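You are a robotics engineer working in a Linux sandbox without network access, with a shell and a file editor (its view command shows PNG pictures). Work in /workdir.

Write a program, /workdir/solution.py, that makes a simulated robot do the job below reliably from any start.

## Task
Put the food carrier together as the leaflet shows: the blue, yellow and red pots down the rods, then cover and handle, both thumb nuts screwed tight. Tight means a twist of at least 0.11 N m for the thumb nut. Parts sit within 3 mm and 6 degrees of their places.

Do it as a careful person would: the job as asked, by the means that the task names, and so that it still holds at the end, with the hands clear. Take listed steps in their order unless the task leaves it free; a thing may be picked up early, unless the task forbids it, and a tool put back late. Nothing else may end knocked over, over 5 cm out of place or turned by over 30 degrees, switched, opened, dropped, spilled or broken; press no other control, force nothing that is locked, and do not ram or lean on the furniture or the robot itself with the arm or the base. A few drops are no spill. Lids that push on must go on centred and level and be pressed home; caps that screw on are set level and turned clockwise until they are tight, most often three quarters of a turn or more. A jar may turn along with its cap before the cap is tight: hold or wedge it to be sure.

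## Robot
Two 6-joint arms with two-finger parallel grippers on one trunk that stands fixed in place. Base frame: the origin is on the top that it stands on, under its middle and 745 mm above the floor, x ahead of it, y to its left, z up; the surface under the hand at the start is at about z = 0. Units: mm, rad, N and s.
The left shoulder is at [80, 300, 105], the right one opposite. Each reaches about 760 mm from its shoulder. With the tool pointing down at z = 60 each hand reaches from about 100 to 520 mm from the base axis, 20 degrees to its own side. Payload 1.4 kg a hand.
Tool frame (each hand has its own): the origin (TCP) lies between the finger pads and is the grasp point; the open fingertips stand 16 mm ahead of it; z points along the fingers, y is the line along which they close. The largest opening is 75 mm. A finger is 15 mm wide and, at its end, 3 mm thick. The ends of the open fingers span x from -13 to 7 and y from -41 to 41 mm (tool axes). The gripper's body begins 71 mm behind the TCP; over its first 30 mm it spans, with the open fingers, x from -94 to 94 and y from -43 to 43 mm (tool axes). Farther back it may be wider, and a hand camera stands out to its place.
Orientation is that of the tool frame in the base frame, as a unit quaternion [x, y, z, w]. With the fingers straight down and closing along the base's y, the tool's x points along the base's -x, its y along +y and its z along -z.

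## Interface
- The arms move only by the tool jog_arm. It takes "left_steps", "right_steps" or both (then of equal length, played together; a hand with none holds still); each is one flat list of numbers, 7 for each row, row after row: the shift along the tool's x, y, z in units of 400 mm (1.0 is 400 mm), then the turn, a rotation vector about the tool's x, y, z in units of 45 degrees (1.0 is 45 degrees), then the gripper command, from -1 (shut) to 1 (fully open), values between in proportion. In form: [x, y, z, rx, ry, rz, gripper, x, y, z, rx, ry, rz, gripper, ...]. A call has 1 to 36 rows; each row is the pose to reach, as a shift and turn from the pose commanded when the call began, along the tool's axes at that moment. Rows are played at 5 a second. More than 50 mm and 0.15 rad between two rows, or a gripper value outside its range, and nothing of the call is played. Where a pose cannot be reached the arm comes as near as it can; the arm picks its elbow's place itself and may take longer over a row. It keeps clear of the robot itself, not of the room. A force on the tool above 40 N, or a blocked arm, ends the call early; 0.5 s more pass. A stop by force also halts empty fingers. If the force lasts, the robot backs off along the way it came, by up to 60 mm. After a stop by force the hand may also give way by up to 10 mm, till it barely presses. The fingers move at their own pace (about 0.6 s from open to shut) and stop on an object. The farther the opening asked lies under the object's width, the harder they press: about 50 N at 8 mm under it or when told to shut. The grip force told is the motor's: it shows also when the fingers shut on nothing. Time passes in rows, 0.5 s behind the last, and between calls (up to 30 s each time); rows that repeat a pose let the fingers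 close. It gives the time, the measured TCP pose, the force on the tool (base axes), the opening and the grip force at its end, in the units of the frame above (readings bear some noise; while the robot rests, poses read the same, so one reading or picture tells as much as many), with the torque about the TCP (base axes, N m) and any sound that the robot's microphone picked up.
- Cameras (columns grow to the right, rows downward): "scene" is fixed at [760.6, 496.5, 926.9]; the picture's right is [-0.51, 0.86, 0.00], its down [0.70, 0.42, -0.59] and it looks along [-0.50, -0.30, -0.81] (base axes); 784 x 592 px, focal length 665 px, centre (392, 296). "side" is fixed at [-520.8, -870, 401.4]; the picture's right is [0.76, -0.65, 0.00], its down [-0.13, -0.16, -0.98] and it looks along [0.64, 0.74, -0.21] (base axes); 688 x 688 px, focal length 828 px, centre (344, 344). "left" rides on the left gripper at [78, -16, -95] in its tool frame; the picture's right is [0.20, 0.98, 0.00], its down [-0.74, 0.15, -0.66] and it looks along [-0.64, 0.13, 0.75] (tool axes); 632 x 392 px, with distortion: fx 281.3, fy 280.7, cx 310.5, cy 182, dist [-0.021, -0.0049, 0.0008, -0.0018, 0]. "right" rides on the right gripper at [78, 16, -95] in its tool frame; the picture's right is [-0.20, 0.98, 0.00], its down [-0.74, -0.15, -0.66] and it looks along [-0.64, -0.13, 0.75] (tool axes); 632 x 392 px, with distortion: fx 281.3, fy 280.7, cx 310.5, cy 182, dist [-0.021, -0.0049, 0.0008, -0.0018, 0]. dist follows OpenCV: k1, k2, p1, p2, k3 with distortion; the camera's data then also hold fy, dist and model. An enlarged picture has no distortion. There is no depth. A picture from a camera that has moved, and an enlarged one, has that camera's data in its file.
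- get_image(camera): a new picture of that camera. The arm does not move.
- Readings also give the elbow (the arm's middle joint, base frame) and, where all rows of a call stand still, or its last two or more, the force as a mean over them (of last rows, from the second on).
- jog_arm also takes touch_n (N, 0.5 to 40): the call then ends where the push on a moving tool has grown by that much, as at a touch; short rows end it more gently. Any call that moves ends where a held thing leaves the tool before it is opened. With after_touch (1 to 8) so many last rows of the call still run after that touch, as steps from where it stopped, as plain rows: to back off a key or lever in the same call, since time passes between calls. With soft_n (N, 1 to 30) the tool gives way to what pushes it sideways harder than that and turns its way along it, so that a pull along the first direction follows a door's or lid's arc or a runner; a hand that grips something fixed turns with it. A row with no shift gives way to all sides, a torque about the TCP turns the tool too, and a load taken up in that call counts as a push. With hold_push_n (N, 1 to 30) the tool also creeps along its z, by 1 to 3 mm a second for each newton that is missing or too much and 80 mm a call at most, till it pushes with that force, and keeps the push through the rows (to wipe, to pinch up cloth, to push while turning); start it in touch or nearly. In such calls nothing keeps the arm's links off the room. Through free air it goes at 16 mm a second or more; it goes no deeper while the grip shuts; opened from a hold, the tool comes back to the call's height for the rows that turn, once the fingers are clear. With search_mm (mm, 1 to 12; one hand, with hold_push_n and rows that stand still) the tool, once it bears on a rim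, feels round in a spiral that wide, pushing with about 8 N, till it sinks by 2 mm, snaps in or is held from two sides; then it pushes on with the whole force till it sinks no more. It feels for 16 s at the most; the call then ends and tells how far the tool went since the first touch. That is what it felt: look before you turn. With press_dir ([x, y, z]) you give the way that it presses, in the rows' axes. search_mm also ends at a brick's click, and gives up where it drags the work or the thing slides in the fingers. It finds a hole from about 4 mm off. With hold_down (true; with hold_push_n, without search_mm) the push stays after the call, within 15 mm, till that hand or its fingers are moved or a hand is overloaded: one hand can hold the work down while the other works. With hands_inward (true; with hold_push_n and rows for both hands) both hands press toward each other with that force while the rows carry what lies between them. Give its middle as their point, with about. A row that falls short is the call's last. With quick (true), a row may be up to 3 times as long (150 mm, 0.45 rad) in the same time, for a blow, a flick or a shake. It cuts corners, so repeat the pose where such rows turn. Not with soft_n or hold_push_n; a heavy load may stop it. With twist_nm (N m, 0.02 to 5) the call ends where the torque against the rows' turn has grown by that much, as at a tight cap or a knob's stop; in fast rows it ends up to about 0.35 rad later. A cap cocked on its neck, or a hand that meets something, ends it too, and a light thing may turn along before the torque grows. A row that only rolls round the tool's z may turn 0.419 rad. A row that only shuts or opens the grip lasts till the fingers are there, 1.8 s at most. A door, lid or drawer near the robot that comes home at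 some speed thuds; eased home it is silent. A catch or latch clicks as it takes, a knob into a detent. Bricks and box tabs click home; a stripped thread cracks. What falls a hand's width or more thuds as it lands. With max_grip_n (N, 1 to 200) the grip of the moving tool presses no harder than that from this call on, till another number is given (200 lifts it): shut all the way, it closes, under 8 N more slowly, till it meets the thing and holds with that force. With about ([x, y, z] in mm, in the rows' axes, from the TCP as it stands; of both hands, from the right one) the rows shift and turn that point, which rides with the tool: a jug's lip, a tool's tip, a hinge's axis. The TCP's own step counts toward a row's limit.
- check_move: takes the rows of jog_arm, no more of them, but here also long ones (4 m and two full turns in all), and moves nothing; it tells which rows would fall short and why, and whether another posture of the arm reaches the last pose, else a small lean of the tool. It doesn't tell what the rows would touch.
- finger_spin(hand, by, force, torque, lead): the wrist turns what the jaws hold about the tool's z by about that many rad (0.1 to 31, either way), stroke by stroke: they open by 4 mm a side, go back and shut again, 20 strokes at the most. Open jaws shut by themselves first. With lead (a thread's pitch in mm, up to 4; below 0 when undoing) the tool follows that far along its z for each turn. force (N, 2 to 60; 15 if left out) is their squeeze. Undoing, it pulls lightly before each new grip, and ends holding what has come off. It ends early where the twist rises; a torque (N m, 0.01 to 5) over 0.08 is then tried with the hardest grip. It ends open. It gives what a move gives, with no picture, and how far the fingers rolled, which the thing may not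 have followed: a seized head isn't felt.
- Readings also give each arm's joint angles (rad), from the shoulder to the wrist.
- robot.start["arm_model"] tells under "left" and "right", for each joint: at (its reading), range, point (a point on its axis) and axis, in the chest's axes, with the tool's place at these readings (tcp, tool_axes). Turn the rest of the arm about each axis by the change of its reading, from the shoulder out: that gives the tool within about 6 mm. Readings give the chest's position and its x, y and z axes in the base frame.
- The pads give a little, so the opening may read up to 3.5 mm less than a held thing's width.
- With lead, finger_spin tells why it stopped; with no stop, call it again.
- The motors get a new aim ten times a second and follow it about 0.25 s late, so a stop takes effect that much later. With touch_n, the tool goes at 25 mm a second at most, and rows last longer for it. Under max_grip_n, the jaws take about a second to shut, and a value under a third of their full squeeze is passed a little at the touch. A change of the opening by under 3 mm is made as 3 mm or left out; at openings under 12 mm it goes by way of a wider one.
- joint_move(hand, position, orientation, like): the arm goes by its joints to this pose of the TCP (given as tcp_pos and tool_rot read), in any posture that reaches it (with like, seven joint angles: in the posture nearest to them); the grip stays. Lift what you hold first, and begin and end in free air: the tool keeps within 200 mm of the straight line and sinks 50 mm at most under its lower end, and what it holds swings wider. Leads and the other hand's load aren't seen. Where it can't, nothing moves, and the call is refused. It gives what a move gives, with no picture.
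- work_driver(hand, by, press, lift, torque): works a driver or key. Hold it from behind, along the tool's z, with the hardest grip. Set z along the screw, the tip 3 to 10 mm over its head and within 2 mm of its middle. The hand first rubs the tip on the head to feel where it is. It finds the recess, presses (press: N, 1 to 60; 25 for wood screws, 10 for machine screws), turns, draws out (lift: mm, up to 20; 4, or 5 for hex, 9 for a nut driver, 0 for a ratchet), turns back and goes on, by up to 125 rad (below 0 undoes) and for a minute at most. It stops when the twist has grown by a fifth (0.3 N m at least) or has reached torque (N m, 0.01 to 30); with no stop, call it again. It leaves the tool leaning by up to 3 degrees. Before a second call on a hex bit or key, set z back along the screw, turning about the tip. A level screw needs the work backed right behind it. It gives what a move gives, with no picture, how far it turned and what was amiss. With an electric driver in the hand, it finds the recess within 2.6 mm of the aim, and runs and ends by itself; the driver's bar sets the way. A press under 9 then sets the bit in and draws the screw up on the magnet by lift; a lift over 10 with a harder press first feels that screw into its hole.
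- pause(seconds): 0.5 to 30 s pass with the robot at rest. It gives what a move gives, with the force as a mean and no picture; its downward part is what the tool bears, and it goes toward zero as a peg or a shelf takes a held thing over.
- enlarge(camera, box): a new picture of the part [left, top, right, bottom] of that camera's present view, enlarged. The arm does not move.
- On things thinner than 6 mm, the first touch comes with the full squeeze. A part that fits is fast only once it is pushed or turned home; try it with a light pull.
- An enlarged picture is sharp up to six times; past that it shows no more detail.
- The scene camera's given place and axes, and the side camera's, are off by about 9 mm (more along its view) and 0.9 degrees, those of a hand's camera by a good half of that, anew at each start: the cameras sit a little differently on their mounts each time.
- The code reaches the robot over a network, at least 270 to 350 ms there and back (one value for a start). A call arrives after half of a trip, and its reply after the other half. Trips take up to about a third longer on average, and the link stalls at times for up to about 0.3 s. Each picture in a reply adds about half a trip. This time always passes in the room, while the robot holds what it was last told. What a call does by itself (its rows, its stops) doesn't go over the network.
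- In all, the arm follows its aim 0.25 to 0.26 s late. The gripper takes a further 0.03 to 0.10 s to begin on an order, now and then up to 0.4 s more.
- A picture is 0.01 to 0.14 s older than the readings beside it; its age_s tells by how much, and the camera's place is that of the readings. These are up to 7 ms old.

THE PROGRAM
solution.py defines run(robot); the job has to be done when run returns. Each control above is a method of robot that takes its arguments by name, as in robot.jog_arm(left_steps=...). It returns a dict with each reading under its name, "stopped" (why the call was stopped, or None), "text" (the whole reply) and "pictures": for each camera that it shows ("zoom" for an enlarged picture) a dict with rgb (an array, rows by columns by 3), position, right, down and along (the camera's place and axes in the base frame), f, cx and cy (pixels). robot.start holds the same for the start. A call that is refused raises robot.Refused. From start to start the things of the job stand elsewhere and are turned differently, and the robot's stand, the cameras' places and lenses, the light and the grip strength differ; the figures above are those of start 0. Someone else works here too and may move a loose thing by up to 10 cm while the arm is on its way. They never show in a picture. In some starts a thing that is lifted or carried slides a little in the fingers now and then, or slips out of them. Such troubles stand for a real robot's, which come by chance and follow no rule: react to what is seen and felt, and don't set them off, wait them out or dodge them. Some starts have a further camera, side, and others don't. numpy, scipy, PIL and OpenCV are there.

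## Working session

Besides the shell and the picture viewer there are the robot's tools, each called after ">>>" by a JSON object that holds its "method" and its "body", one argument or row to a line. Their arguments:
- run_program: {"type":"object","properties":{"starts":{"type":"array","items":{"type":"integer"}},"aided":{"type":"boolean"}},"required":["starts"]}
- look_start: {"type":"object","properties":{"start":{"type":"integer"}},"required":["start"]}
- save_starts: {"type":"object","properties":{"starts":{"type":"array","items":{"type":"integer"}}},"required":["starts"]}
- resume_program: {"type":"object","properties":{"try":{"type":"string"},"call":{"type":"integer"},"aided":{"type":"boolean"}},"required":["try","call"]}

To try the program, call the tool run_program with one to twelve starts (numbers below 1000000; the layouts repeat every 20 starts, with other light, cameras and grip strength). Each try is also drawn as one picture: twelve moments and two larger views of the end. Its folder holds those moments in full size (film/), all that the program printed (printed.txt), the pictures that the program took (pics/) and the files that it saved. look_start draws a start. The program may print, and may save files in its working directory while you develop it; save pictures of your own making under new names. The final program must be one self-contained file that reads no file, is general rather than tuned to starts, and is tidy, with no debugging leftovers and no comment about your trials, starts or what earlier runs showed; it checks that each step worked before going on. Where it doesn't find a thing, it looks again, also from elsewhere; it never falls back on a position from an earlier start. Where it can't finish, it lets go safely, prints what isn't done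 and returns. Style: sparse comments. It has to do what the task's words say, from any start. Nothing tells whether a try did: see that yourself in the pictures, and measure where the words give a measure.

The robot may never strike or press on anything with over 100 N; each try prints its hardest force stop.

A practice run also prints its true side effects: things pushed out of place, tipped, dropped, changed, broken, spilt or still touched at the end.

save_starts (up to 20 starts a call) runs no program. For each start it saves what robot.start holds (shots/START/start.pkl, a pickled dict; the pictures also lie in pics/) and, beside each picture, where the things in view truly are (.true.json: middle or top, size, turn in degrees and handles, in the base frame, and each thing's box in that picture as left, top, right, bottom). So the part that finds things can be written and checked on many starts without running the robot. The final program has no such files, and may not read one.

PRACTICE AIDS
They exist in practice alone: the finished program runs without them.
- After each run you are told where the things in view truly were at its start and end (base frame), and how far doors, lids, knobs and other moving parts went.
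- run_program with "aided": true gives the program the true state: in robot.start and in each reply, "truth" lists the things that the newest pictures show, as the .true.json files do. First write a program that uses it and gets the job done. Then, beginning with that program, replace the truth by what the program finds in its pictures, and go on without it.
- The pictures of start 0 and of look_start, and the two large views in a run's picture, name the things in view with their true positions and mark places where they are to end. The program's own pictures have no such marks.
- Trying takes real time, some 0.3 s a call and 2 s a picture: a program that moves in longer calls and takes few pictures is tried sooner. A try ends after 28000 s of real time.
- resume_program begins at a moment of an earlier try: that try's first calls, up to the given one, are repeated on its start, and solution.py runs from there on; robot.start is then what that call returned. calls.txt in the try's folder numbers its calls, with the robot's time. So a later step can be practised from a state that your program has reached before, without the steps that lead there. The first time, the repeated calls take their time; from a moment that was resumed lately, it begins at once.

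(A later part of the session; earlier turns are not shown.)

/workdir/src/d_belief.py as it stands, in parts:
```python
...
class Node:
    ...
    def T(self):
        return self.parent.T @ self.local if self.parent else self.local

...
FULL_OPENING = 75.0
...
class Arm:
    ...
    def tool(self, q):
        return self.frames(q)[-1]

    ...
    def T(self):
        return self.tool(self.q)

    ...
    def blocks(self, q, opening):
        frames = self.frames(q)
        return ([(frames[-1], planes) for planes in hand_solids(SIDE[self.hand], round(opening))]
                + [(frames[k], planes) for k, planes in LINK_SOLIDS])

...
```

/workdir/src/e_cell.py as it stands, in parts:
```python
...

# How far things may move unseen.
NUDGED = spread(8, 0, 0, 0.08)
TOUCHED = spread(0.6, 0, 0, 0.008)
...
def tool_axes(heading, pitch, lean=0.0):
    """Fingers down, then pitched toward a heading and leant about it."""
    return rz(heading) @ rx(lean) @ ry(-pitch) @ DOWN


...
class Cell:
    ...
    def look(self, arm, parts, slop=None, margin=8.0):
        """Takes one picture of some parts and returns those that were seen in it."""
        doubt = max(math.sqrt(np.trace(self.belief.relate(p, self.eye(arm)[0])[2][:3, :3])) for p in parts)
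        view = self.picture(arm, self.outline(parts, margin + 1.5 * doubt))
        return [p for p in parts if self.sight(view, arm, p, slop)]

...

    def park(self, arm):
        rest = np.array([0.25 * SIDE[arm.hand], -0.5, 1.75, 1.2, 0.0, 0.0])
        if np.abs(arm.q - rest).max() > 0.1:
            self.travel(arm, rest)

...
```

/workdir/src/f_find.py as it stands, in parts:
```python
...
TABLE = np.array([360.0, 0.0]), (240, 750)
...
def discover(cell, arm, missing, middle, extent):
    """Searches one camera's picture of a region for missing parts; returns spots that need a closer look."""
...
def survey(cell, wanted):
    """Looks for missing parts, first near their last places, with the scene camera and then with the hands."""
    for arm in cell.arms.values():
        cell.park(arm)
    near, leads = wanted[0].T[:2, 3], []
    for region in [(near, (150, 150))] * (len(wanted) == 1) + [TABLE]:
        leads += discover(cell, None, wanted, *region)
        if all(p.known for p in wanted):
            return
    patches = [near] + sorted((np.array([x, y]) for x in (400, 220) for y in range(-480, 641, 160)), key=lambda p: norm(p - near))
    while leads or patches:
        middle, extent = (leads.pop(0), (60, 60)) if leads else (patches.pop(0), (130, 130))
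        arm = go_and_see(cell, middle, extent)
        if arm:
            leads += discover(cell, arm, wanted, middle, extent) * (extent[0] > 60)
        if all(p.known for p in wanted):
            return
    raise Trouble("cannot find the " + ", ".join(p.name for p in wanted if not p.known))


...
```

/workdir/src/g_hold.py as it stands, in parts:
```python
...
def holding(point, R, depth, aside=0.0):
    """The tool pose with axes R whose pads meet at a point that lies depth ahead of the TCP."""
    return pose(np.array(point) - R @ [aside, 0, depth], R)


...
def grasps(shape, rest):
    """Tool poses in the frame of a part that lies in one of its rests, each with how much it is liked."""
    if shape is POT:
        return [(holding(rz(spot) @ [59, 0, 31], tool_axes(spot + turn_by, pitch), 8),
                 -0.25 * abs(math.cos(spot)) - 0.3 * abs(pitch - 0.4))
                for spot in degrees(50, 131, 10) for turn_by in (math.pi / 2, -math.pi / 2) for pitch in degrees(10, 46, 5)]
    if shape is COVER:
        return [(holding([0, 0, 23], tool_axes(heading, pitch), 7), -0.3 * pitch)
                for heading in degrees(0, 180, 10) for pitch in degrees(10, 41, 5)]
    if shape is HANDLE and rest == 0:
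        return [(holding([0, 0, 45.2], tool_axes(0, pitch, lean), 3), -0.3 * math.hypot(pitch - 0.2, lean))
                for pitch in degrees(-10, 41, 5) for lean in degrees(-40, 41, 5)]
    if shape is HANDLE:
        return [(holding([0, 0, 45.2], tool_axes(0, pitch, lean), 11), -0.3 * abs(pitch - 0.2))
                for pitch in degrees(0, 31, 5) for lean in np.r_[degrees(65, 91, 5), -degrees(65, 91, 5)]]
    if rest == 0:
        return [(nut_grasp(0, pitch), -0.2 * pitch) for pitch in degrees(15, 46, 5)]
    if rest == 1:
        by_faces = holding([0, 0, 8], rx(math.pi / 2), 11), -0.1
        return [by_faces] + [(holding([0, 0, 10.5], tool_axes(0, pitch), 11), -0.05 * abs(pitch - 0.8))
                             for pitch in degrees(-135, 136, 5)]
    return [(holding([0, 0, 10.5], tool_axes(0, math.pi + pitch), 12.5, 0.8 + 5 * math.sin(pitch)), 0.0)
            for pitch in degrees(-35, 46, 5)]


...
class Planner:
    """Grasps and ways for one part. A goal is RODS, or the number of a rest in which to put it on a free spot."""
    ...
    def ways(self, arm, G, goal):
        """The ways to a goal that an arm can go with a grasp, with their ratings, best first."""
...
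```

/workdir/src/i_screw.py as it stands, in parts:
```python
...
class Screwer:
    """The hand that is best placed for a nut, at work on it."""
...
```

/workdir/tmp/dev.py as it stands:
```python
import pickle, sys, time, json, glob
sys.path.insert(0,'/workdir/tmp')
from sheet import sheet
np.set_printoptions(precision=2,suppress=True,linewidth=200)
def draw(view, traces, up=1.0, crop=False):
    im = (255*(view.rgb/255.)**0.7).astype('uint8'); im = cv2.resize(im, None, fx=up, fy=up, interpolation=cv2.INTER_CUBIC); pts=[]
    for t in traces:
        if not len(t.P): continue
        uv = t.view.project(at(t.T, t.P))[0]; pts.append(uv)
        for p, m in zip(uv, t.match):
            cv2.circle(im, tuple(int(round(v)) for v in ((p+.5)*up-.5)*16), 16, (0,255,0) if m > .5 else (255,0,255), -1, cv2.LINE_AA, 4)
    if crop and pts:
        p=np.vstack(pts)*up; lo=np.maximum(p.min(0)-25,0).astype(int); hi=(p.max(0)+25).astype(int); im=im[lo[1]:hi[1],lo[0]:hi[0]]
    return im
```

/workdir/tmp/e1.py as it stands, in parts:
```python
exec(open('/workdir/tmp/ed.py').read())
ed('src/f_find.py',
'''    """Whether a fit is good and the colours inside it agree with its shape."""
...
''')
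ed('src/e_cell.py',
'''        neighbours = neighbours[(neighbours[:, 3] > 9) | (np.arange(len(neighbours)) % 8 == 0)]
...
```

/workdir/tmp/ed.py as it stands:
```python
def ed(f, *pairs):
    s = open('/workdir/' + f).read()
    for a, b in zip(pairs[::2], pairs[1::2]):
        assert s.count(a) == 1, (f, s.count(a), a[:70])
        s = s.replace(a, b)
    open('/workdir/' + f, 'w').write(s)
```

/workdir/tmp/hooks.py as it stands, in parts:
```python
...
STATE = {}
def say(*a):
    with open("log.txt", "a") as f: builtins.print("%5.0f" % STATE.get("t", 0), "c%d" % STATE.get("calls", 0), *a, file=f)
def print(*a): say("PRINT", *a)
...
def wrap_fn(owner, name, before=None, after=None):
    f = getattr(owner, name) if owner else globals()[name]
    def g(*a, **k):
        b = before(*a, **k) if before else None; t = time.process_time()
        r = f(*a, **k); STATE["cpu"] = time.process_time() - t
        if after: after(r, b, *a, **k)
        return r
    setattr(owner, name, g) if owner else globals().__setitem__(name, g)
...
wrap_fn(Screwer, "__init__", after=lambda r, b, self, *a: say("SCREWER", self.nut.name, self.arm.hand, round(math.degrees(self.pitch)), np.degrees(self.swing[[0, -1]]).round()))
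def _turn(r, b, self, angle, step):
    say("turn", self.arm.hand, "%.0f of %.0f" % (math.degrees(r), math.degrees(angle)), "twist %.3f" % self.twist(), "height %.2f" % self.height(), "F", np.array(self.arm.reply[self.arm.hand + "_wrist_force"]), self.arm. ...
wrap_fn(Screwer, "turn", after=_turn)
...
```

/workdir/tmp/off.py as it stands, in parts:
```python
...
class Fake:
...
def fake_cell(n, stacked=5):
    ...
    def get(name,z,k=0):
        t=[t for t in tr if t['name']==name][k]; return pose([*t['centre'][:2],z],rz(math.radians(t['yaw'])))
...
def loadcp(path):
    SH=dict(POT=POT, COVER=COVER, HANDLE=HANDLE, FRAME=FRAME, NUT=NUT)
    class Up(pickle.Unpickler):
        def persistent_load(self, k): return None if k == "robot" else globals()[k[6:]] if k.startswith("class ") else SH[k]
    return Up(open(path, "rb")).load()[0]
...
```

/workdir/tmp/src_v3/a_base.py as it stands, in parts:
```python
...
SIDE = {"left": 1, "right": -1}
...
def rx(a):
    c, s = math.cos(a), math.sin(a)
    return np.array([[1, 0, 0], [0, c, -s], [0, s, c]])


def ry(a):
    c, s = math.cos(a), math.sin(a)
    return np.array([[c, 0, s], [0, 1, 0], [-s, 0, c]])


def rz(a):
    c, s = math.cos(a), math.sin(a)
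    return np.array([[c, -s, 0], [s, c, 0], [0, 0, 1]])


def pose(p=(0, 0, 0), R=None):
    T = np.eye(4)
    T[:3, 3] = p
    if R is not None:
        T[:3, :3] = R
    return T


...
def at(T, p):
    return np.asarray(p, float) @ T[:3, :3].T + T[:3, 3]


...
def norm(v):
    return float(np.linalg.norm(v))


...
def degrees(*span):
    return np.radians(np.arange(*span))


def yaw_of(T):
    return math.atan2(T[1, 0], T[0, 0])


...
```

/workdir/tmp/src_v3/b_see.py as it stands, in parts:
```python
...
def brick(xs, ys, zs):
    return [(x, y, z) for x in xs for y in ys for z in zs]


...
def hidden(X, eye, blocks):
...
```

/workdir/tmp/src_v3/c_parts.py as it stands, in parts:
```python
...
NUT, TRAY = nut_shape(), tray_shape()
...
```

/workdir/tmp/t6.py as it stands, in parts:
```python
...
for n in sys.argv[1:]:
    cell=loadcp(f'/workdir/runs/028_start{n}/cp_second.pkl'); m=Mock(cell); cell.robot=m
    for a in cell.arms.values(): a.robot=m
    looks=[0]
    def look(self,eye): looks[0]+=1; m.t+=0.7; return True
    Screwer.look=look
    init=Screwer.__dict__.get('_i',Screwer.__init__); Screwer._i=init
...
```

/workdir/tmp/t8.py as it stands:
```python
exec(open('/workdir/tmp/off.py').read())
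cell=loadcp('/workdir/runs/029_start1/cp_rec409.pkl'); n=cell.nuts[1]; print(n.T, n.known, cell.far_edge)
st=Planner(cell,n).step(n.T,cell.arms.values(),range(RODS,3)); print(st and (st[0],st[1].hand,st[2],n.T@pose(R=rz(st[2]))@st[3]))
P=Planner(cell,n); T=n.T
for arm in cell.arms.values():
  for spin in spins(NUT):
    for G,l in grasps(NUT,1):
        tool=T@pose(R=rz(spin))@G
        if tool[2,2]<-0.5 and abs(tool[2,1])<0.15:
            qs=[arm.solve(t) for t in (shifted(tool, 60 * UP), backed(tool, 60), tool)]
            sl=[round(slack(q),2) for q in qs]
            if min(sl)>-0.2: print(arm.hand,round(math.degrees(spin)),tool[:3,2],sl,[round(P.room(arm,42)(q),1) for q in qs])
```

```bash
cd /workdir && python3 - <<'EOF'
exec(open('/workdir/tmp/ed.py').read())
ed('src/g_hold.py', '''        by_faces = holding([0, 0, 8], rx(math.pi / 2), 11), -0.1
        return [by_faces] + [(holding([0, 0, 10.5], tool_axes(0, pitch), 11), -0.05 * abs(pitch - 0.8))
                             for pitch in degrees(-135, 136, 5)]
''', '''        by_faces = [(holding([0, 0, 8], rx(k * math.pi / 2), 11), -0.1) for k in (1, -1)]
        return by_faces + [(holding([0, 0, 10.5], tool_axes(0, pitch), 11), -0.05 * abs(pitch - 0.8))
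                           for pitch in degrees(-135, 136, 5)]
''')
EOF
python3 tmp/t8.py | sed -n 5,9p
```

```text
None
left 180 [ 0.34 -0.39 -0.86] [0.26, 0.58, 0.5] [np.float64(-7.4), np.float64(-31.5), np.float64(-7.4)]
left 180 [ 0.39 -0.44 -0.81] [0.5, 0.79, 0.69] [np.float64(-10.0), np.float64(-40.0), np.float64(-10.0)]
left 180 [ 0.44 -0.49 -0.75] [0.69, 0.97, 0.85] [np.float64(-11.6), np.float64(-47.2), np.float64(-11.6)]
left 180 [ 0.48 -0.54 -0.69] [0.85, 1.13, 0.98] [np.float64(-12.5), np.float64(-53.1), np.float64(-12.5)]
```

View /workdir/tmp/a.png

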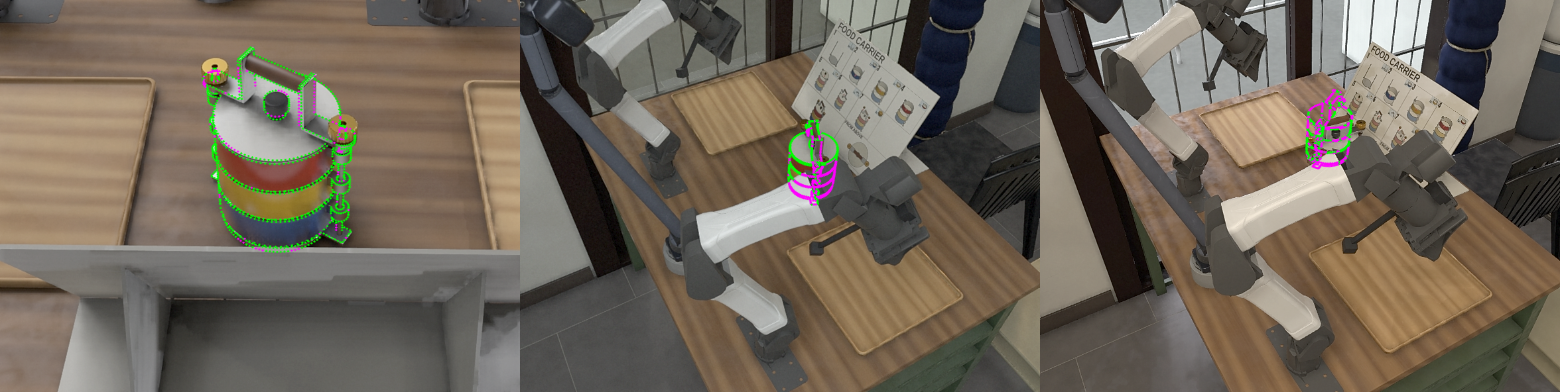

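```bash
cd /workdir && python3 tmp/t8.py | grep right | head -20; python3 - <<'EOF'
exec(open('/workdir/tmp/off.py').read())
cell=loadcp('/workdir/runs/029_start1/cp_rec409.pkl'); n=cell.nuts[1]
P=Planner(cell,n); a=cell.arms['right']
for G,l in grasps(NUT,1)[:2]: print([len(P.ways(a,G,g)) for g in (-1,0,1,2)], [len(P.ways(a,pose(R=rz(1))@G,g)) for g in (-1,0,1,2)])
EOF
```

```text
right 30 [ 0.64  0.57 -0.51] [1.11, 1.08, 1.21] [np.float64(35.7), np.float64(6.3), np.float64(-24.3)]
right 45 [ 0.53  0.46 -0.71] [0.69, 1.01, 0.84] [np.float64(43.2), np.float64(35.9), np.float64(7.3)]
[0, 0, 0, 0] [0, 0, 135, 0]
[0, 0, 0, 0] [0, 0, 0, 0]
```

```bash
cd /workdir && python3 - <<'EOF'
exec(open('/workdir/tmp/ed.py').read())
ed('src/g_hold.py', '''        by_faces = [(holding([0, 0, 8], rx(k * math.pi / 2), 11), -0.1) for k in (1, -1)]
''', '''        by_faces = [(holding([0, 0, 8], rx(k * math.pi / 2) @ ry(math.pi / 2 - 0.45), 11), -0.1) for k in (1, -1)]
''')
ed('src/e_cell.py', '''    def park(self, arm):
        rest = np.array([0.25 * SIDE[arm.hand], -0.5, 1.75, 1.2, 0.0, 0.0])
        if np.abs(arm.q - rest).max() > 0.1:
''', '''    def park(self, arm, spot=None):
        """Draws an arm back to where it hides little of a spot, by default the carrier's, from the scene camera."""
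        spot = self.frame.T[:2, 3] if spot is None else spot
        points = at(pose([*spot, 0]), brick(*[(-90, -30, 30, 90)] * 2, (0, 80, 160)))
        rests = [np.array([yaw * SIDE[arm.hand], -0.5, 1.75, 1.2, 0.0, 0.0]) for yaw in (0.25, 0.55, 0.85)]
        rest = min(rests, key=lambda q: hidden(points, self.scene.T[:3, 3], arm.blocks(q, FULL_OPENING)).mean() + 0.1 * abs(q[0]))
        if np.abs(arm.q - rest).max() > 0.1:
''')
ed('src/f_find.py', '''    for arm in cell.arms.values():
        cell.park(arm)
    near, leads = wanted[0].T[:2, 3], []
''', '''    near, leads = wanted[0].T[:2, 3], []
    for arm in cell.arms.values():
        cell.park(arm, near)
''', '''    for arm in cell.arms.values():
        cell.park(arm)
    frame, before = cell.frame, cell.frame.T
''', '''    for arm in cell.arms.values():
        cell.park(arm)
    frame, before = cell.frame, cell.frame.T
''')
EOF
python3 tmp/t8.py | sed -n 5,9p; cat > tmp/t9.py <<'EOF'
exec(open('/workdir/tmp/off.py').read())
for n in range(20):
    cell=fake_cell(n,0); out=[]
    for arm in cell.arms.values():
      for spot in (cell.frame.T[:2,3],(355,-208),(355,462)):
        points = at(pose([*spot, 0]), brick(*[(-90, -30, 30, 90)] * 2, (0, 80, 160) if spot[0]!=355 else (10,)))
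        out.append(arm.hand[0]+str([int(100*hidden(points, cell.scene.T[:3, 3], arm.blocks(np.array([yaw * SIDE[arm.hand], -0.5, 1.75, 1.2, 0.0, 0.0]), 75)).mean()) for yaw in (0.25,0.55,0.85)]))
    print(n,cell.scene.T[:3,3].round(),*out)
EOF
python3 tmp/t9.py
```

```text
(1, 'right', np.float64(6.021385919380437), array([[ -0.56,  -0.68,   0.49, 535.14],
       [ -0.53,   0.74,   0.42,  12.55],
       [ -0.64,  -0.02,  -0.76,  22.62],
       [  0.  ,   0.  ,   0.  ,   1.  ]]))
left 180 [ 0.34 -0.39 -0.86] [0.26, 0.58, 0.5] [np.float64(-7.4), np.float64(-31.5), np.float64(-7.4)]
0 [761. 496. 927.] l[0, 0, 0] l[0, 0, 0] l[0, 0, 0] r[0, 0, 0] r[0, 0, 0] r[0, 0, 0]
1 [930. 165. 890.] l[0, 0, 0] l[0, 0, 0] l[0, 0, 0] r[0, 0, 0] r[0, 0, 0] r[0, 0, 0]
2 [1198.  235. 1104.] l[0, 0, 0] l[0, 0, 0] l[0, 0, 0] r[0, 0, 0] r[0, 0, 0] r[0, 0, 0]
3 [-115. -794. 1004.] l[0, 0, 0] l[0, 0, 0] l[0, 0, 0] r[22, 8, 2] r[50, 81, 87] r[0, 0, 0]
4 [1102.  412. 1156.] l[0, 0, 0] l[0, 0, 0] l[0, 0, 0] r[0, 0, 0] r[0, 0, 0] r[0, 0, 0]
5 [1068.  271. 1216.] l[0, 0, 0] l[0, 0, 0] l[0, 0, 0] r[0, 0, 0] r[0, 0, 0] r[0, 0, 0]
6 [832. 383. 913.] l[0, 0, 0] l[0, 0, 0] l[0, 0, 0] r[0, 0, 0] r[0, 0, 0] r[0, 0, 0]
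7 [ 959.  541. 1240.] l[0, 0, 0] l[0, 0, 0] l[0, 0, 0] r[0, 0, 0] r[0, 0, 0] r[0, 0, 0]
8 [1221.  253. 1077.] l[0, 0, 0] l[0, 0, 0] l[0, 0, 0] r[0, 0, 0] r[0, 0, 0] r[0, 0, 0]
9 [727. 508. 905.] l[0, 0, 0] l[0, 0, 0] l[0, 0, 0] r[0, 0, 0] r[0, 0, 0] r[0, 0, 0]
10 [1050.  137.  745.] l[0, 0, 0] l[0, 0, 0] l[0, 0, 0] r[0, 0, 0] r[0, 0, 0] r[0, 0, 0]
11 [811. 486. 889.] l[0, 0, 0] l[0, 0, 0] l[0, 0, 0] r[0, 0, 0] r[0, 0, 0] r[0, 0, 0]
12 [1012.  294.  773.] l[0, 0, 0] l[0, 0, 0] l[0, 0, 0] r[0, 0, 0] r[0, 0, 0] r[0, 0, 0]
13 [1048.  460. 1182.] l[0, 0, 0] l[0, 0, 0] l[0, 0, 0] r[0, 0, 0] r[0, 0, 0] r[0, 0, 0]
14 [743. 541. 901.] l[0, 0, 0] l[0, 0, 0] l[0, 0, 0] r[0, 0, 0] r[0, 0, 0] r[0, 0, 0]
15 [-208. -757. 1054.] l[0, 0, 0] l[0, 0, 0] l[0, 0, 0] r[47, 27, 14] r[43, 62, 81] r[0, 0, 0]
16 [846. 388. 905.] l[0, 0, 0] l[0, 0, 0] l[0, 0, 0] r[0, 0, 0] r[0, 0, 0] r[0, 0, 0]
17 [913. 449. 819.] l[0, 0, 0] l[0, 0, 0] l[0, 0, 0] r[0, 0, 0] r[0, 0, 0] r[0, 0, 0]
18 [-228. -795.  954.] l[0, 0, 0] l[0, 0, 0] l[0, 0, 0] r[60, 50, 41] r[31, 62, 68] r[0, 0, 0]
19 [815. 388. 928.] l[0, 0, 0] l[0, 0, 0] l[0, 0, 0] r[0, 0, 0] r[0, 0, 0] r[0, 0, 0]
```

```bash
cd /workdir && cat > tmp/t9.py <<'EOF'
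exec(open('/workdir/tmp/off.py').read())
cells=[fake_cell(n,0) for n in (3,15,18)]
for body in ((-0.5,1.75,1.2),(-0.5,2.2,0.7),(-0.2,1.1,1.4),(0,2.1,0.2),(-0.7,1.5,1.4)):
  for yaw in (-0.2,0.25,0.85,1.2):
    out=[]
    for cell in cells:
      arm=cell.arms['right']; q=np.array([-yaw,*body,0,0])
      out.append([int(100*hidden(at(pose([*spot, 0]), brick(*[(-90, -30, 30, 90)] * 2, (0, 80, 160) if spot[0]!=355 else (10,))), cell.scene.T[:3, 3], arm.blocks(q, 75)).mean()) for spot in (cell.frame.T[:2,3],(355,-208))])
    print(body,yaw,arm.tool(q)[:3,3].round(),*out)
EOF
python3 tmp/t9.py
```

```text
(-0.5, 1.75, 1.2) -0.2 [ 280. -255.  259.] [50, 6] [64, 6] [72, 0]
(-0.5, 1.75, 1.2) 0.25 [ 277. -356.  259.] [22, 50] [47, 43] [60, 31]
(-0.5, 1.75, 1.2) 0.85 [ 207. -471.  258.] [2, 87] [14, 81] [41, 68]
(-0.5, 1.75, 1.2) 1.2 [ 139. -512.  257.] [0, 50] [8, 68] [31, 81]
(-0.5, 2.2, 0.7) -0.2 [ 327. -245.  159.] [6, 37] [22, 37] [25, 18]
(-0.5, 2.2, 0.7) 0.25 [ 324. -368.  159.] [0, 68] [4, 75] [12, 43]
(-0.5, 2.2, 0.7) 0.85 [ 239. -506.  158.] [0, 50] [2, 62] [6, 81]
(-0.5, 2.2, 0.7) 1.2 [ 157. -556.  157.] [0, 25] [0, 37] [6, 56]
(-0.2, 1.1, 1.4) -0.2 [ 324. -245.  372.] [85, 0] [81, 0] [75, 0]
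(-0.2, 1.1, 1.4) 0.25 [ 321. -368.  371.] [75, 0] [70, 0] [68, 0]
(-0.2, 1.1, 1.4) 0.85 [ 236. -506.  370.] [41, 56] [50, 31] [68, 12]
(-0.2, 1.1, 1.4) 1.2 [ 154. -556.  369.] [25, 81] [37, 56] [68, 56]
(0, 2.1, 0.2) -0.2 [ 462. -218.  106.] [8, 12] [27, 6] [33, 12]
(0, 2.1, 0.2) 0.25 [ 457. -402.  106.] [2, 50] [8, 56] [22, 25]
(0, 2.1, 0.2) 0.85 [ 330. -609.  104.] [0, 56] [2, 62] [8, 75]
(0, 2.1, 0.2) 1.2 [ 208. -684.  102.] [0, 25] [0, 50] [4, 75]
(-0.7, 1.5, 1.4) -0.2 [ 206. -269.  345.] [39, 0] [68, 0] [85, 0]
(-0.7, 1.5, 1.4) 0.25 [ 205. -338.  345.] [29, 12] [56, 31] [83, 12]
(-0.7, 1.5, 1.4) 0.85 [ 157. -416.  344.] [8, 37] [41, 62] [68, 43]
(-0.7, 1.5, 1.4) 1.2 [ 111. -444.  343.] [8, 25] [35, 68] [70, 56]
```

```bash
cd /workdir && python3 - <<'EOF'
exec(open('/workdir/tmp/ed.py').read())
ed('src/e_cell.py', '''        points = at(pose([*spot, 0]), brick(*[(-90, -30, 30, 90)] * 2, (0, 80, 160)))
        rests = [np.array([yaw * SIDE[arm.hand], -0.5, 1.75, 1.2, 0.0, 0.0]) for yaw in (0.25, 0.55, 0.85)]
        rest = min(rests, key=lambda q: hidden(points, self.scene.T[:3, 3], arm.blocks(q, FULL_OPENING)).mean() + 0.1 * abs(q[0]))
        if np.abs(arm.q - rest).max() > 0.1:
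''', '''        points = at(pose([*spot, 0]), brick(*[(-90, -30, 30, 90)] * 2, (0, 60, 120)))
        rests = PARKED * [SIDE[arm.hand], 1, 1, 1, 1, 1]
        rest = rests[np.argmin([hidden(points, self.scene.T[:3, 3], arm.blocks(q, FULL_OPENING)).mean() + 0.1 * k
                                for k, q in enumerate(rests)])]
        if np.abs(arm.q - rest).max() > 0.1:
''', '''
# How far things may move unseen.''', '''PARKED = np.array([[0.25, -0.5, 1.75, 1.2, 0, 0], [0.25, -0.5, 2.2, 0.7, 0, 0], [-0.2, -0.5, 1.75, 1.2, 0, 0]])

# How far things may move unseen.''')
ed('src/f_find.py', '''    for arm in cell.arms.values():
        cell.park(arm, near)
    for region in [(near, (150, 150))] * (len(wanted) == 1) + [TABLE]:
        leads += discover(cell, None, wanted, *region)
        if all(p.known for p in wanted):
            return
''', '''    for spot, region in [(near, (near, (150, 150)))] * (len(wanted) == 1) + [((360, y), TABLE) for y in (-250, 100)]:
        for arm in cell.arms.values():
            cell.park(arm, spot)
        leads += [p for p in discover(cell, None, wanted, *region) if all(norm(p - q) > 30 for q in leads)]
        if all(p.known for p in wanted):
            return
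''')
ed('tmp/hooks.py', '''def _turn(r, b, self, angle, step):
    say("turn",''', '''wrap_fn(Screwer, "sight", after=lambda r, b, self, eyes, angle=0: say("along %.1f of %.1f" % (math.degrees(r), math.degrees(angle)), "yaw %.1f" % math.degrees(yaw_of(self.cell.frame.T)), "true", [t["yaw"] for t in STATE.get("truth", []) if "frame" in t["name"] or "carrying" in t["name"]], "%.1fs" % STATE["cpu"]))
def _turn(r, b, self, angle, step):
    say("turn",''')
s=open('tmp/t6.py').read()
s=s.replace("""    def look(self,eye): looks[0]+=1; m.t+=0.7; return True
    Screwer.look=look""","""    def look(self,eyes,angle=0): looks[0]+=1; m.t+=1.5; return angle*(m.tw>0.26)
    Screwer.sight=look""").replace('028_start','029_start')
open('tmp/t6.py','w').write(s)
EOF
python3 tmp/t6.py 0 2 5 10 14 15 16 17 18 19 | grep -vE "screwer" ; python3 tmp/t6.py 5 18 | head -14
```

```text
0 frame [390.    74.01] 127.09842490845935 calls 163 looks [110] t 916.8999999999994 {1: 37.638016784997106, -1: 37.6429516547476}
2 frame [384.43 115.7 ] 3.093363732951711 calls 199 looks [132] t 998.0999999999995 {1: 37.60152629641569, -1: 37.63645146769973}
5 frame [389.44 113.1 ] 9.137335199948371 calls 229 looks [149] t 1101.4 {1: 37.63183184232938, -1: 37.63861968590036}
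10 frame [388.14  72.65] 160.92870435162214 calls 196 looks [129] t 985.4999999999989 {1: 37.60429588402769, -1: 37.66220779438301}
14 frame [384.76 142.39] 83.50619816237071 calls 162 looks [108] t 897.0000000000001 {1: 37.633878091719176, -1: 37.563696078232134}
15 frame [377.07  67.75] 109.55701329276422 calls 154 looks [103] t 867.7000000000002 {1: 37.570151068134436, -1: 37.60424926090769}
16 frame [382.72 163.6 ] 106.01827260295829 calls 165 looks [110] t 900.1000000000001 {1: 37.6430980153887, -1: 37.59279266854429}
17 frame [386.03 161.83] 90.42285354042876 calls 162 looks [108] t 907.4000000000002 {1: 37.57267176660343, -1: 37.64867214227258}
18 frame [382.64 122.3 ] 107.65333199202591 calls 156 looks [105] t 886.1000000000006 {1: 37.6438940330549, -1: 37.56510075267714}
19 frame [379.75 157.98] 73.33987565676212 calls 161 looks [106] t 899.7000000000006 {1: 37.58996472362438, -1: 37.55988081544681}
 screwer first thumb nut left 25 [ 21. -14.] 0.2s calls 0 t 2
 screwer second thumb nut left 35 [ 27. -93.] 0.3s calls 110 t 456
 screwer first thumb nut left 25 [ 21. -14.] 0.2s calls 174 t 852
 screwer second thumb nut left 35 [ 27. -93.] 0.3s calls 217 t 1058
 screwer first thumb nut left 25 [ 21. -14.] 0.2s calls 223 t 1081
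5 frame [389.44 113.1 ] 9.137335199948371 calls 229 looks [149] t 1101.4 {1: 37.63183184232938, -1: 37.63861968590036}
 screwer first thumb nut left 35 [ 30. -85.] 0.3s calls 0 t 2
 screwer second thumb nut right 50 [106.   6.] 0.3s calls 37 t 249
 screwer first thumb nut left 35 [ 30. -85.] 0.3s calls 109 t 664
 screwer second thumb nut right 50 [106.   6.] 0.3s calls 142 t 828
 screwer first thumb nut left 35 [ 30. -85.] 0.2s calls 149 t 858
18 frame [382.64 122.3 ] 107.65333199202591 calls 156 looks [105] t 886.1000000000006 {1: 37.6438940330549, -1: 37.56510075267714}
```

```bash
cd /workdir && cat build.sh && wc -l src/*.py
```

```text
#!/bin/sh
# build.sh [extra files]: solution.py = src/*.py + extras
cd /workdir; cat src/*.py "$@" > solution.py; python3 -m py_compile solution.py
  150 src/a_base.py
  348 src/b_see.py
  190 src/c_parts.py
  299 src/d_belief.py
  265 src/e_cell.py
  196 src/f_find.py
  223 src/g_hold.py
  142 src/h_mount.py
  168 src/i_screw.py
   34 src/j_run.py
 2015 total
```

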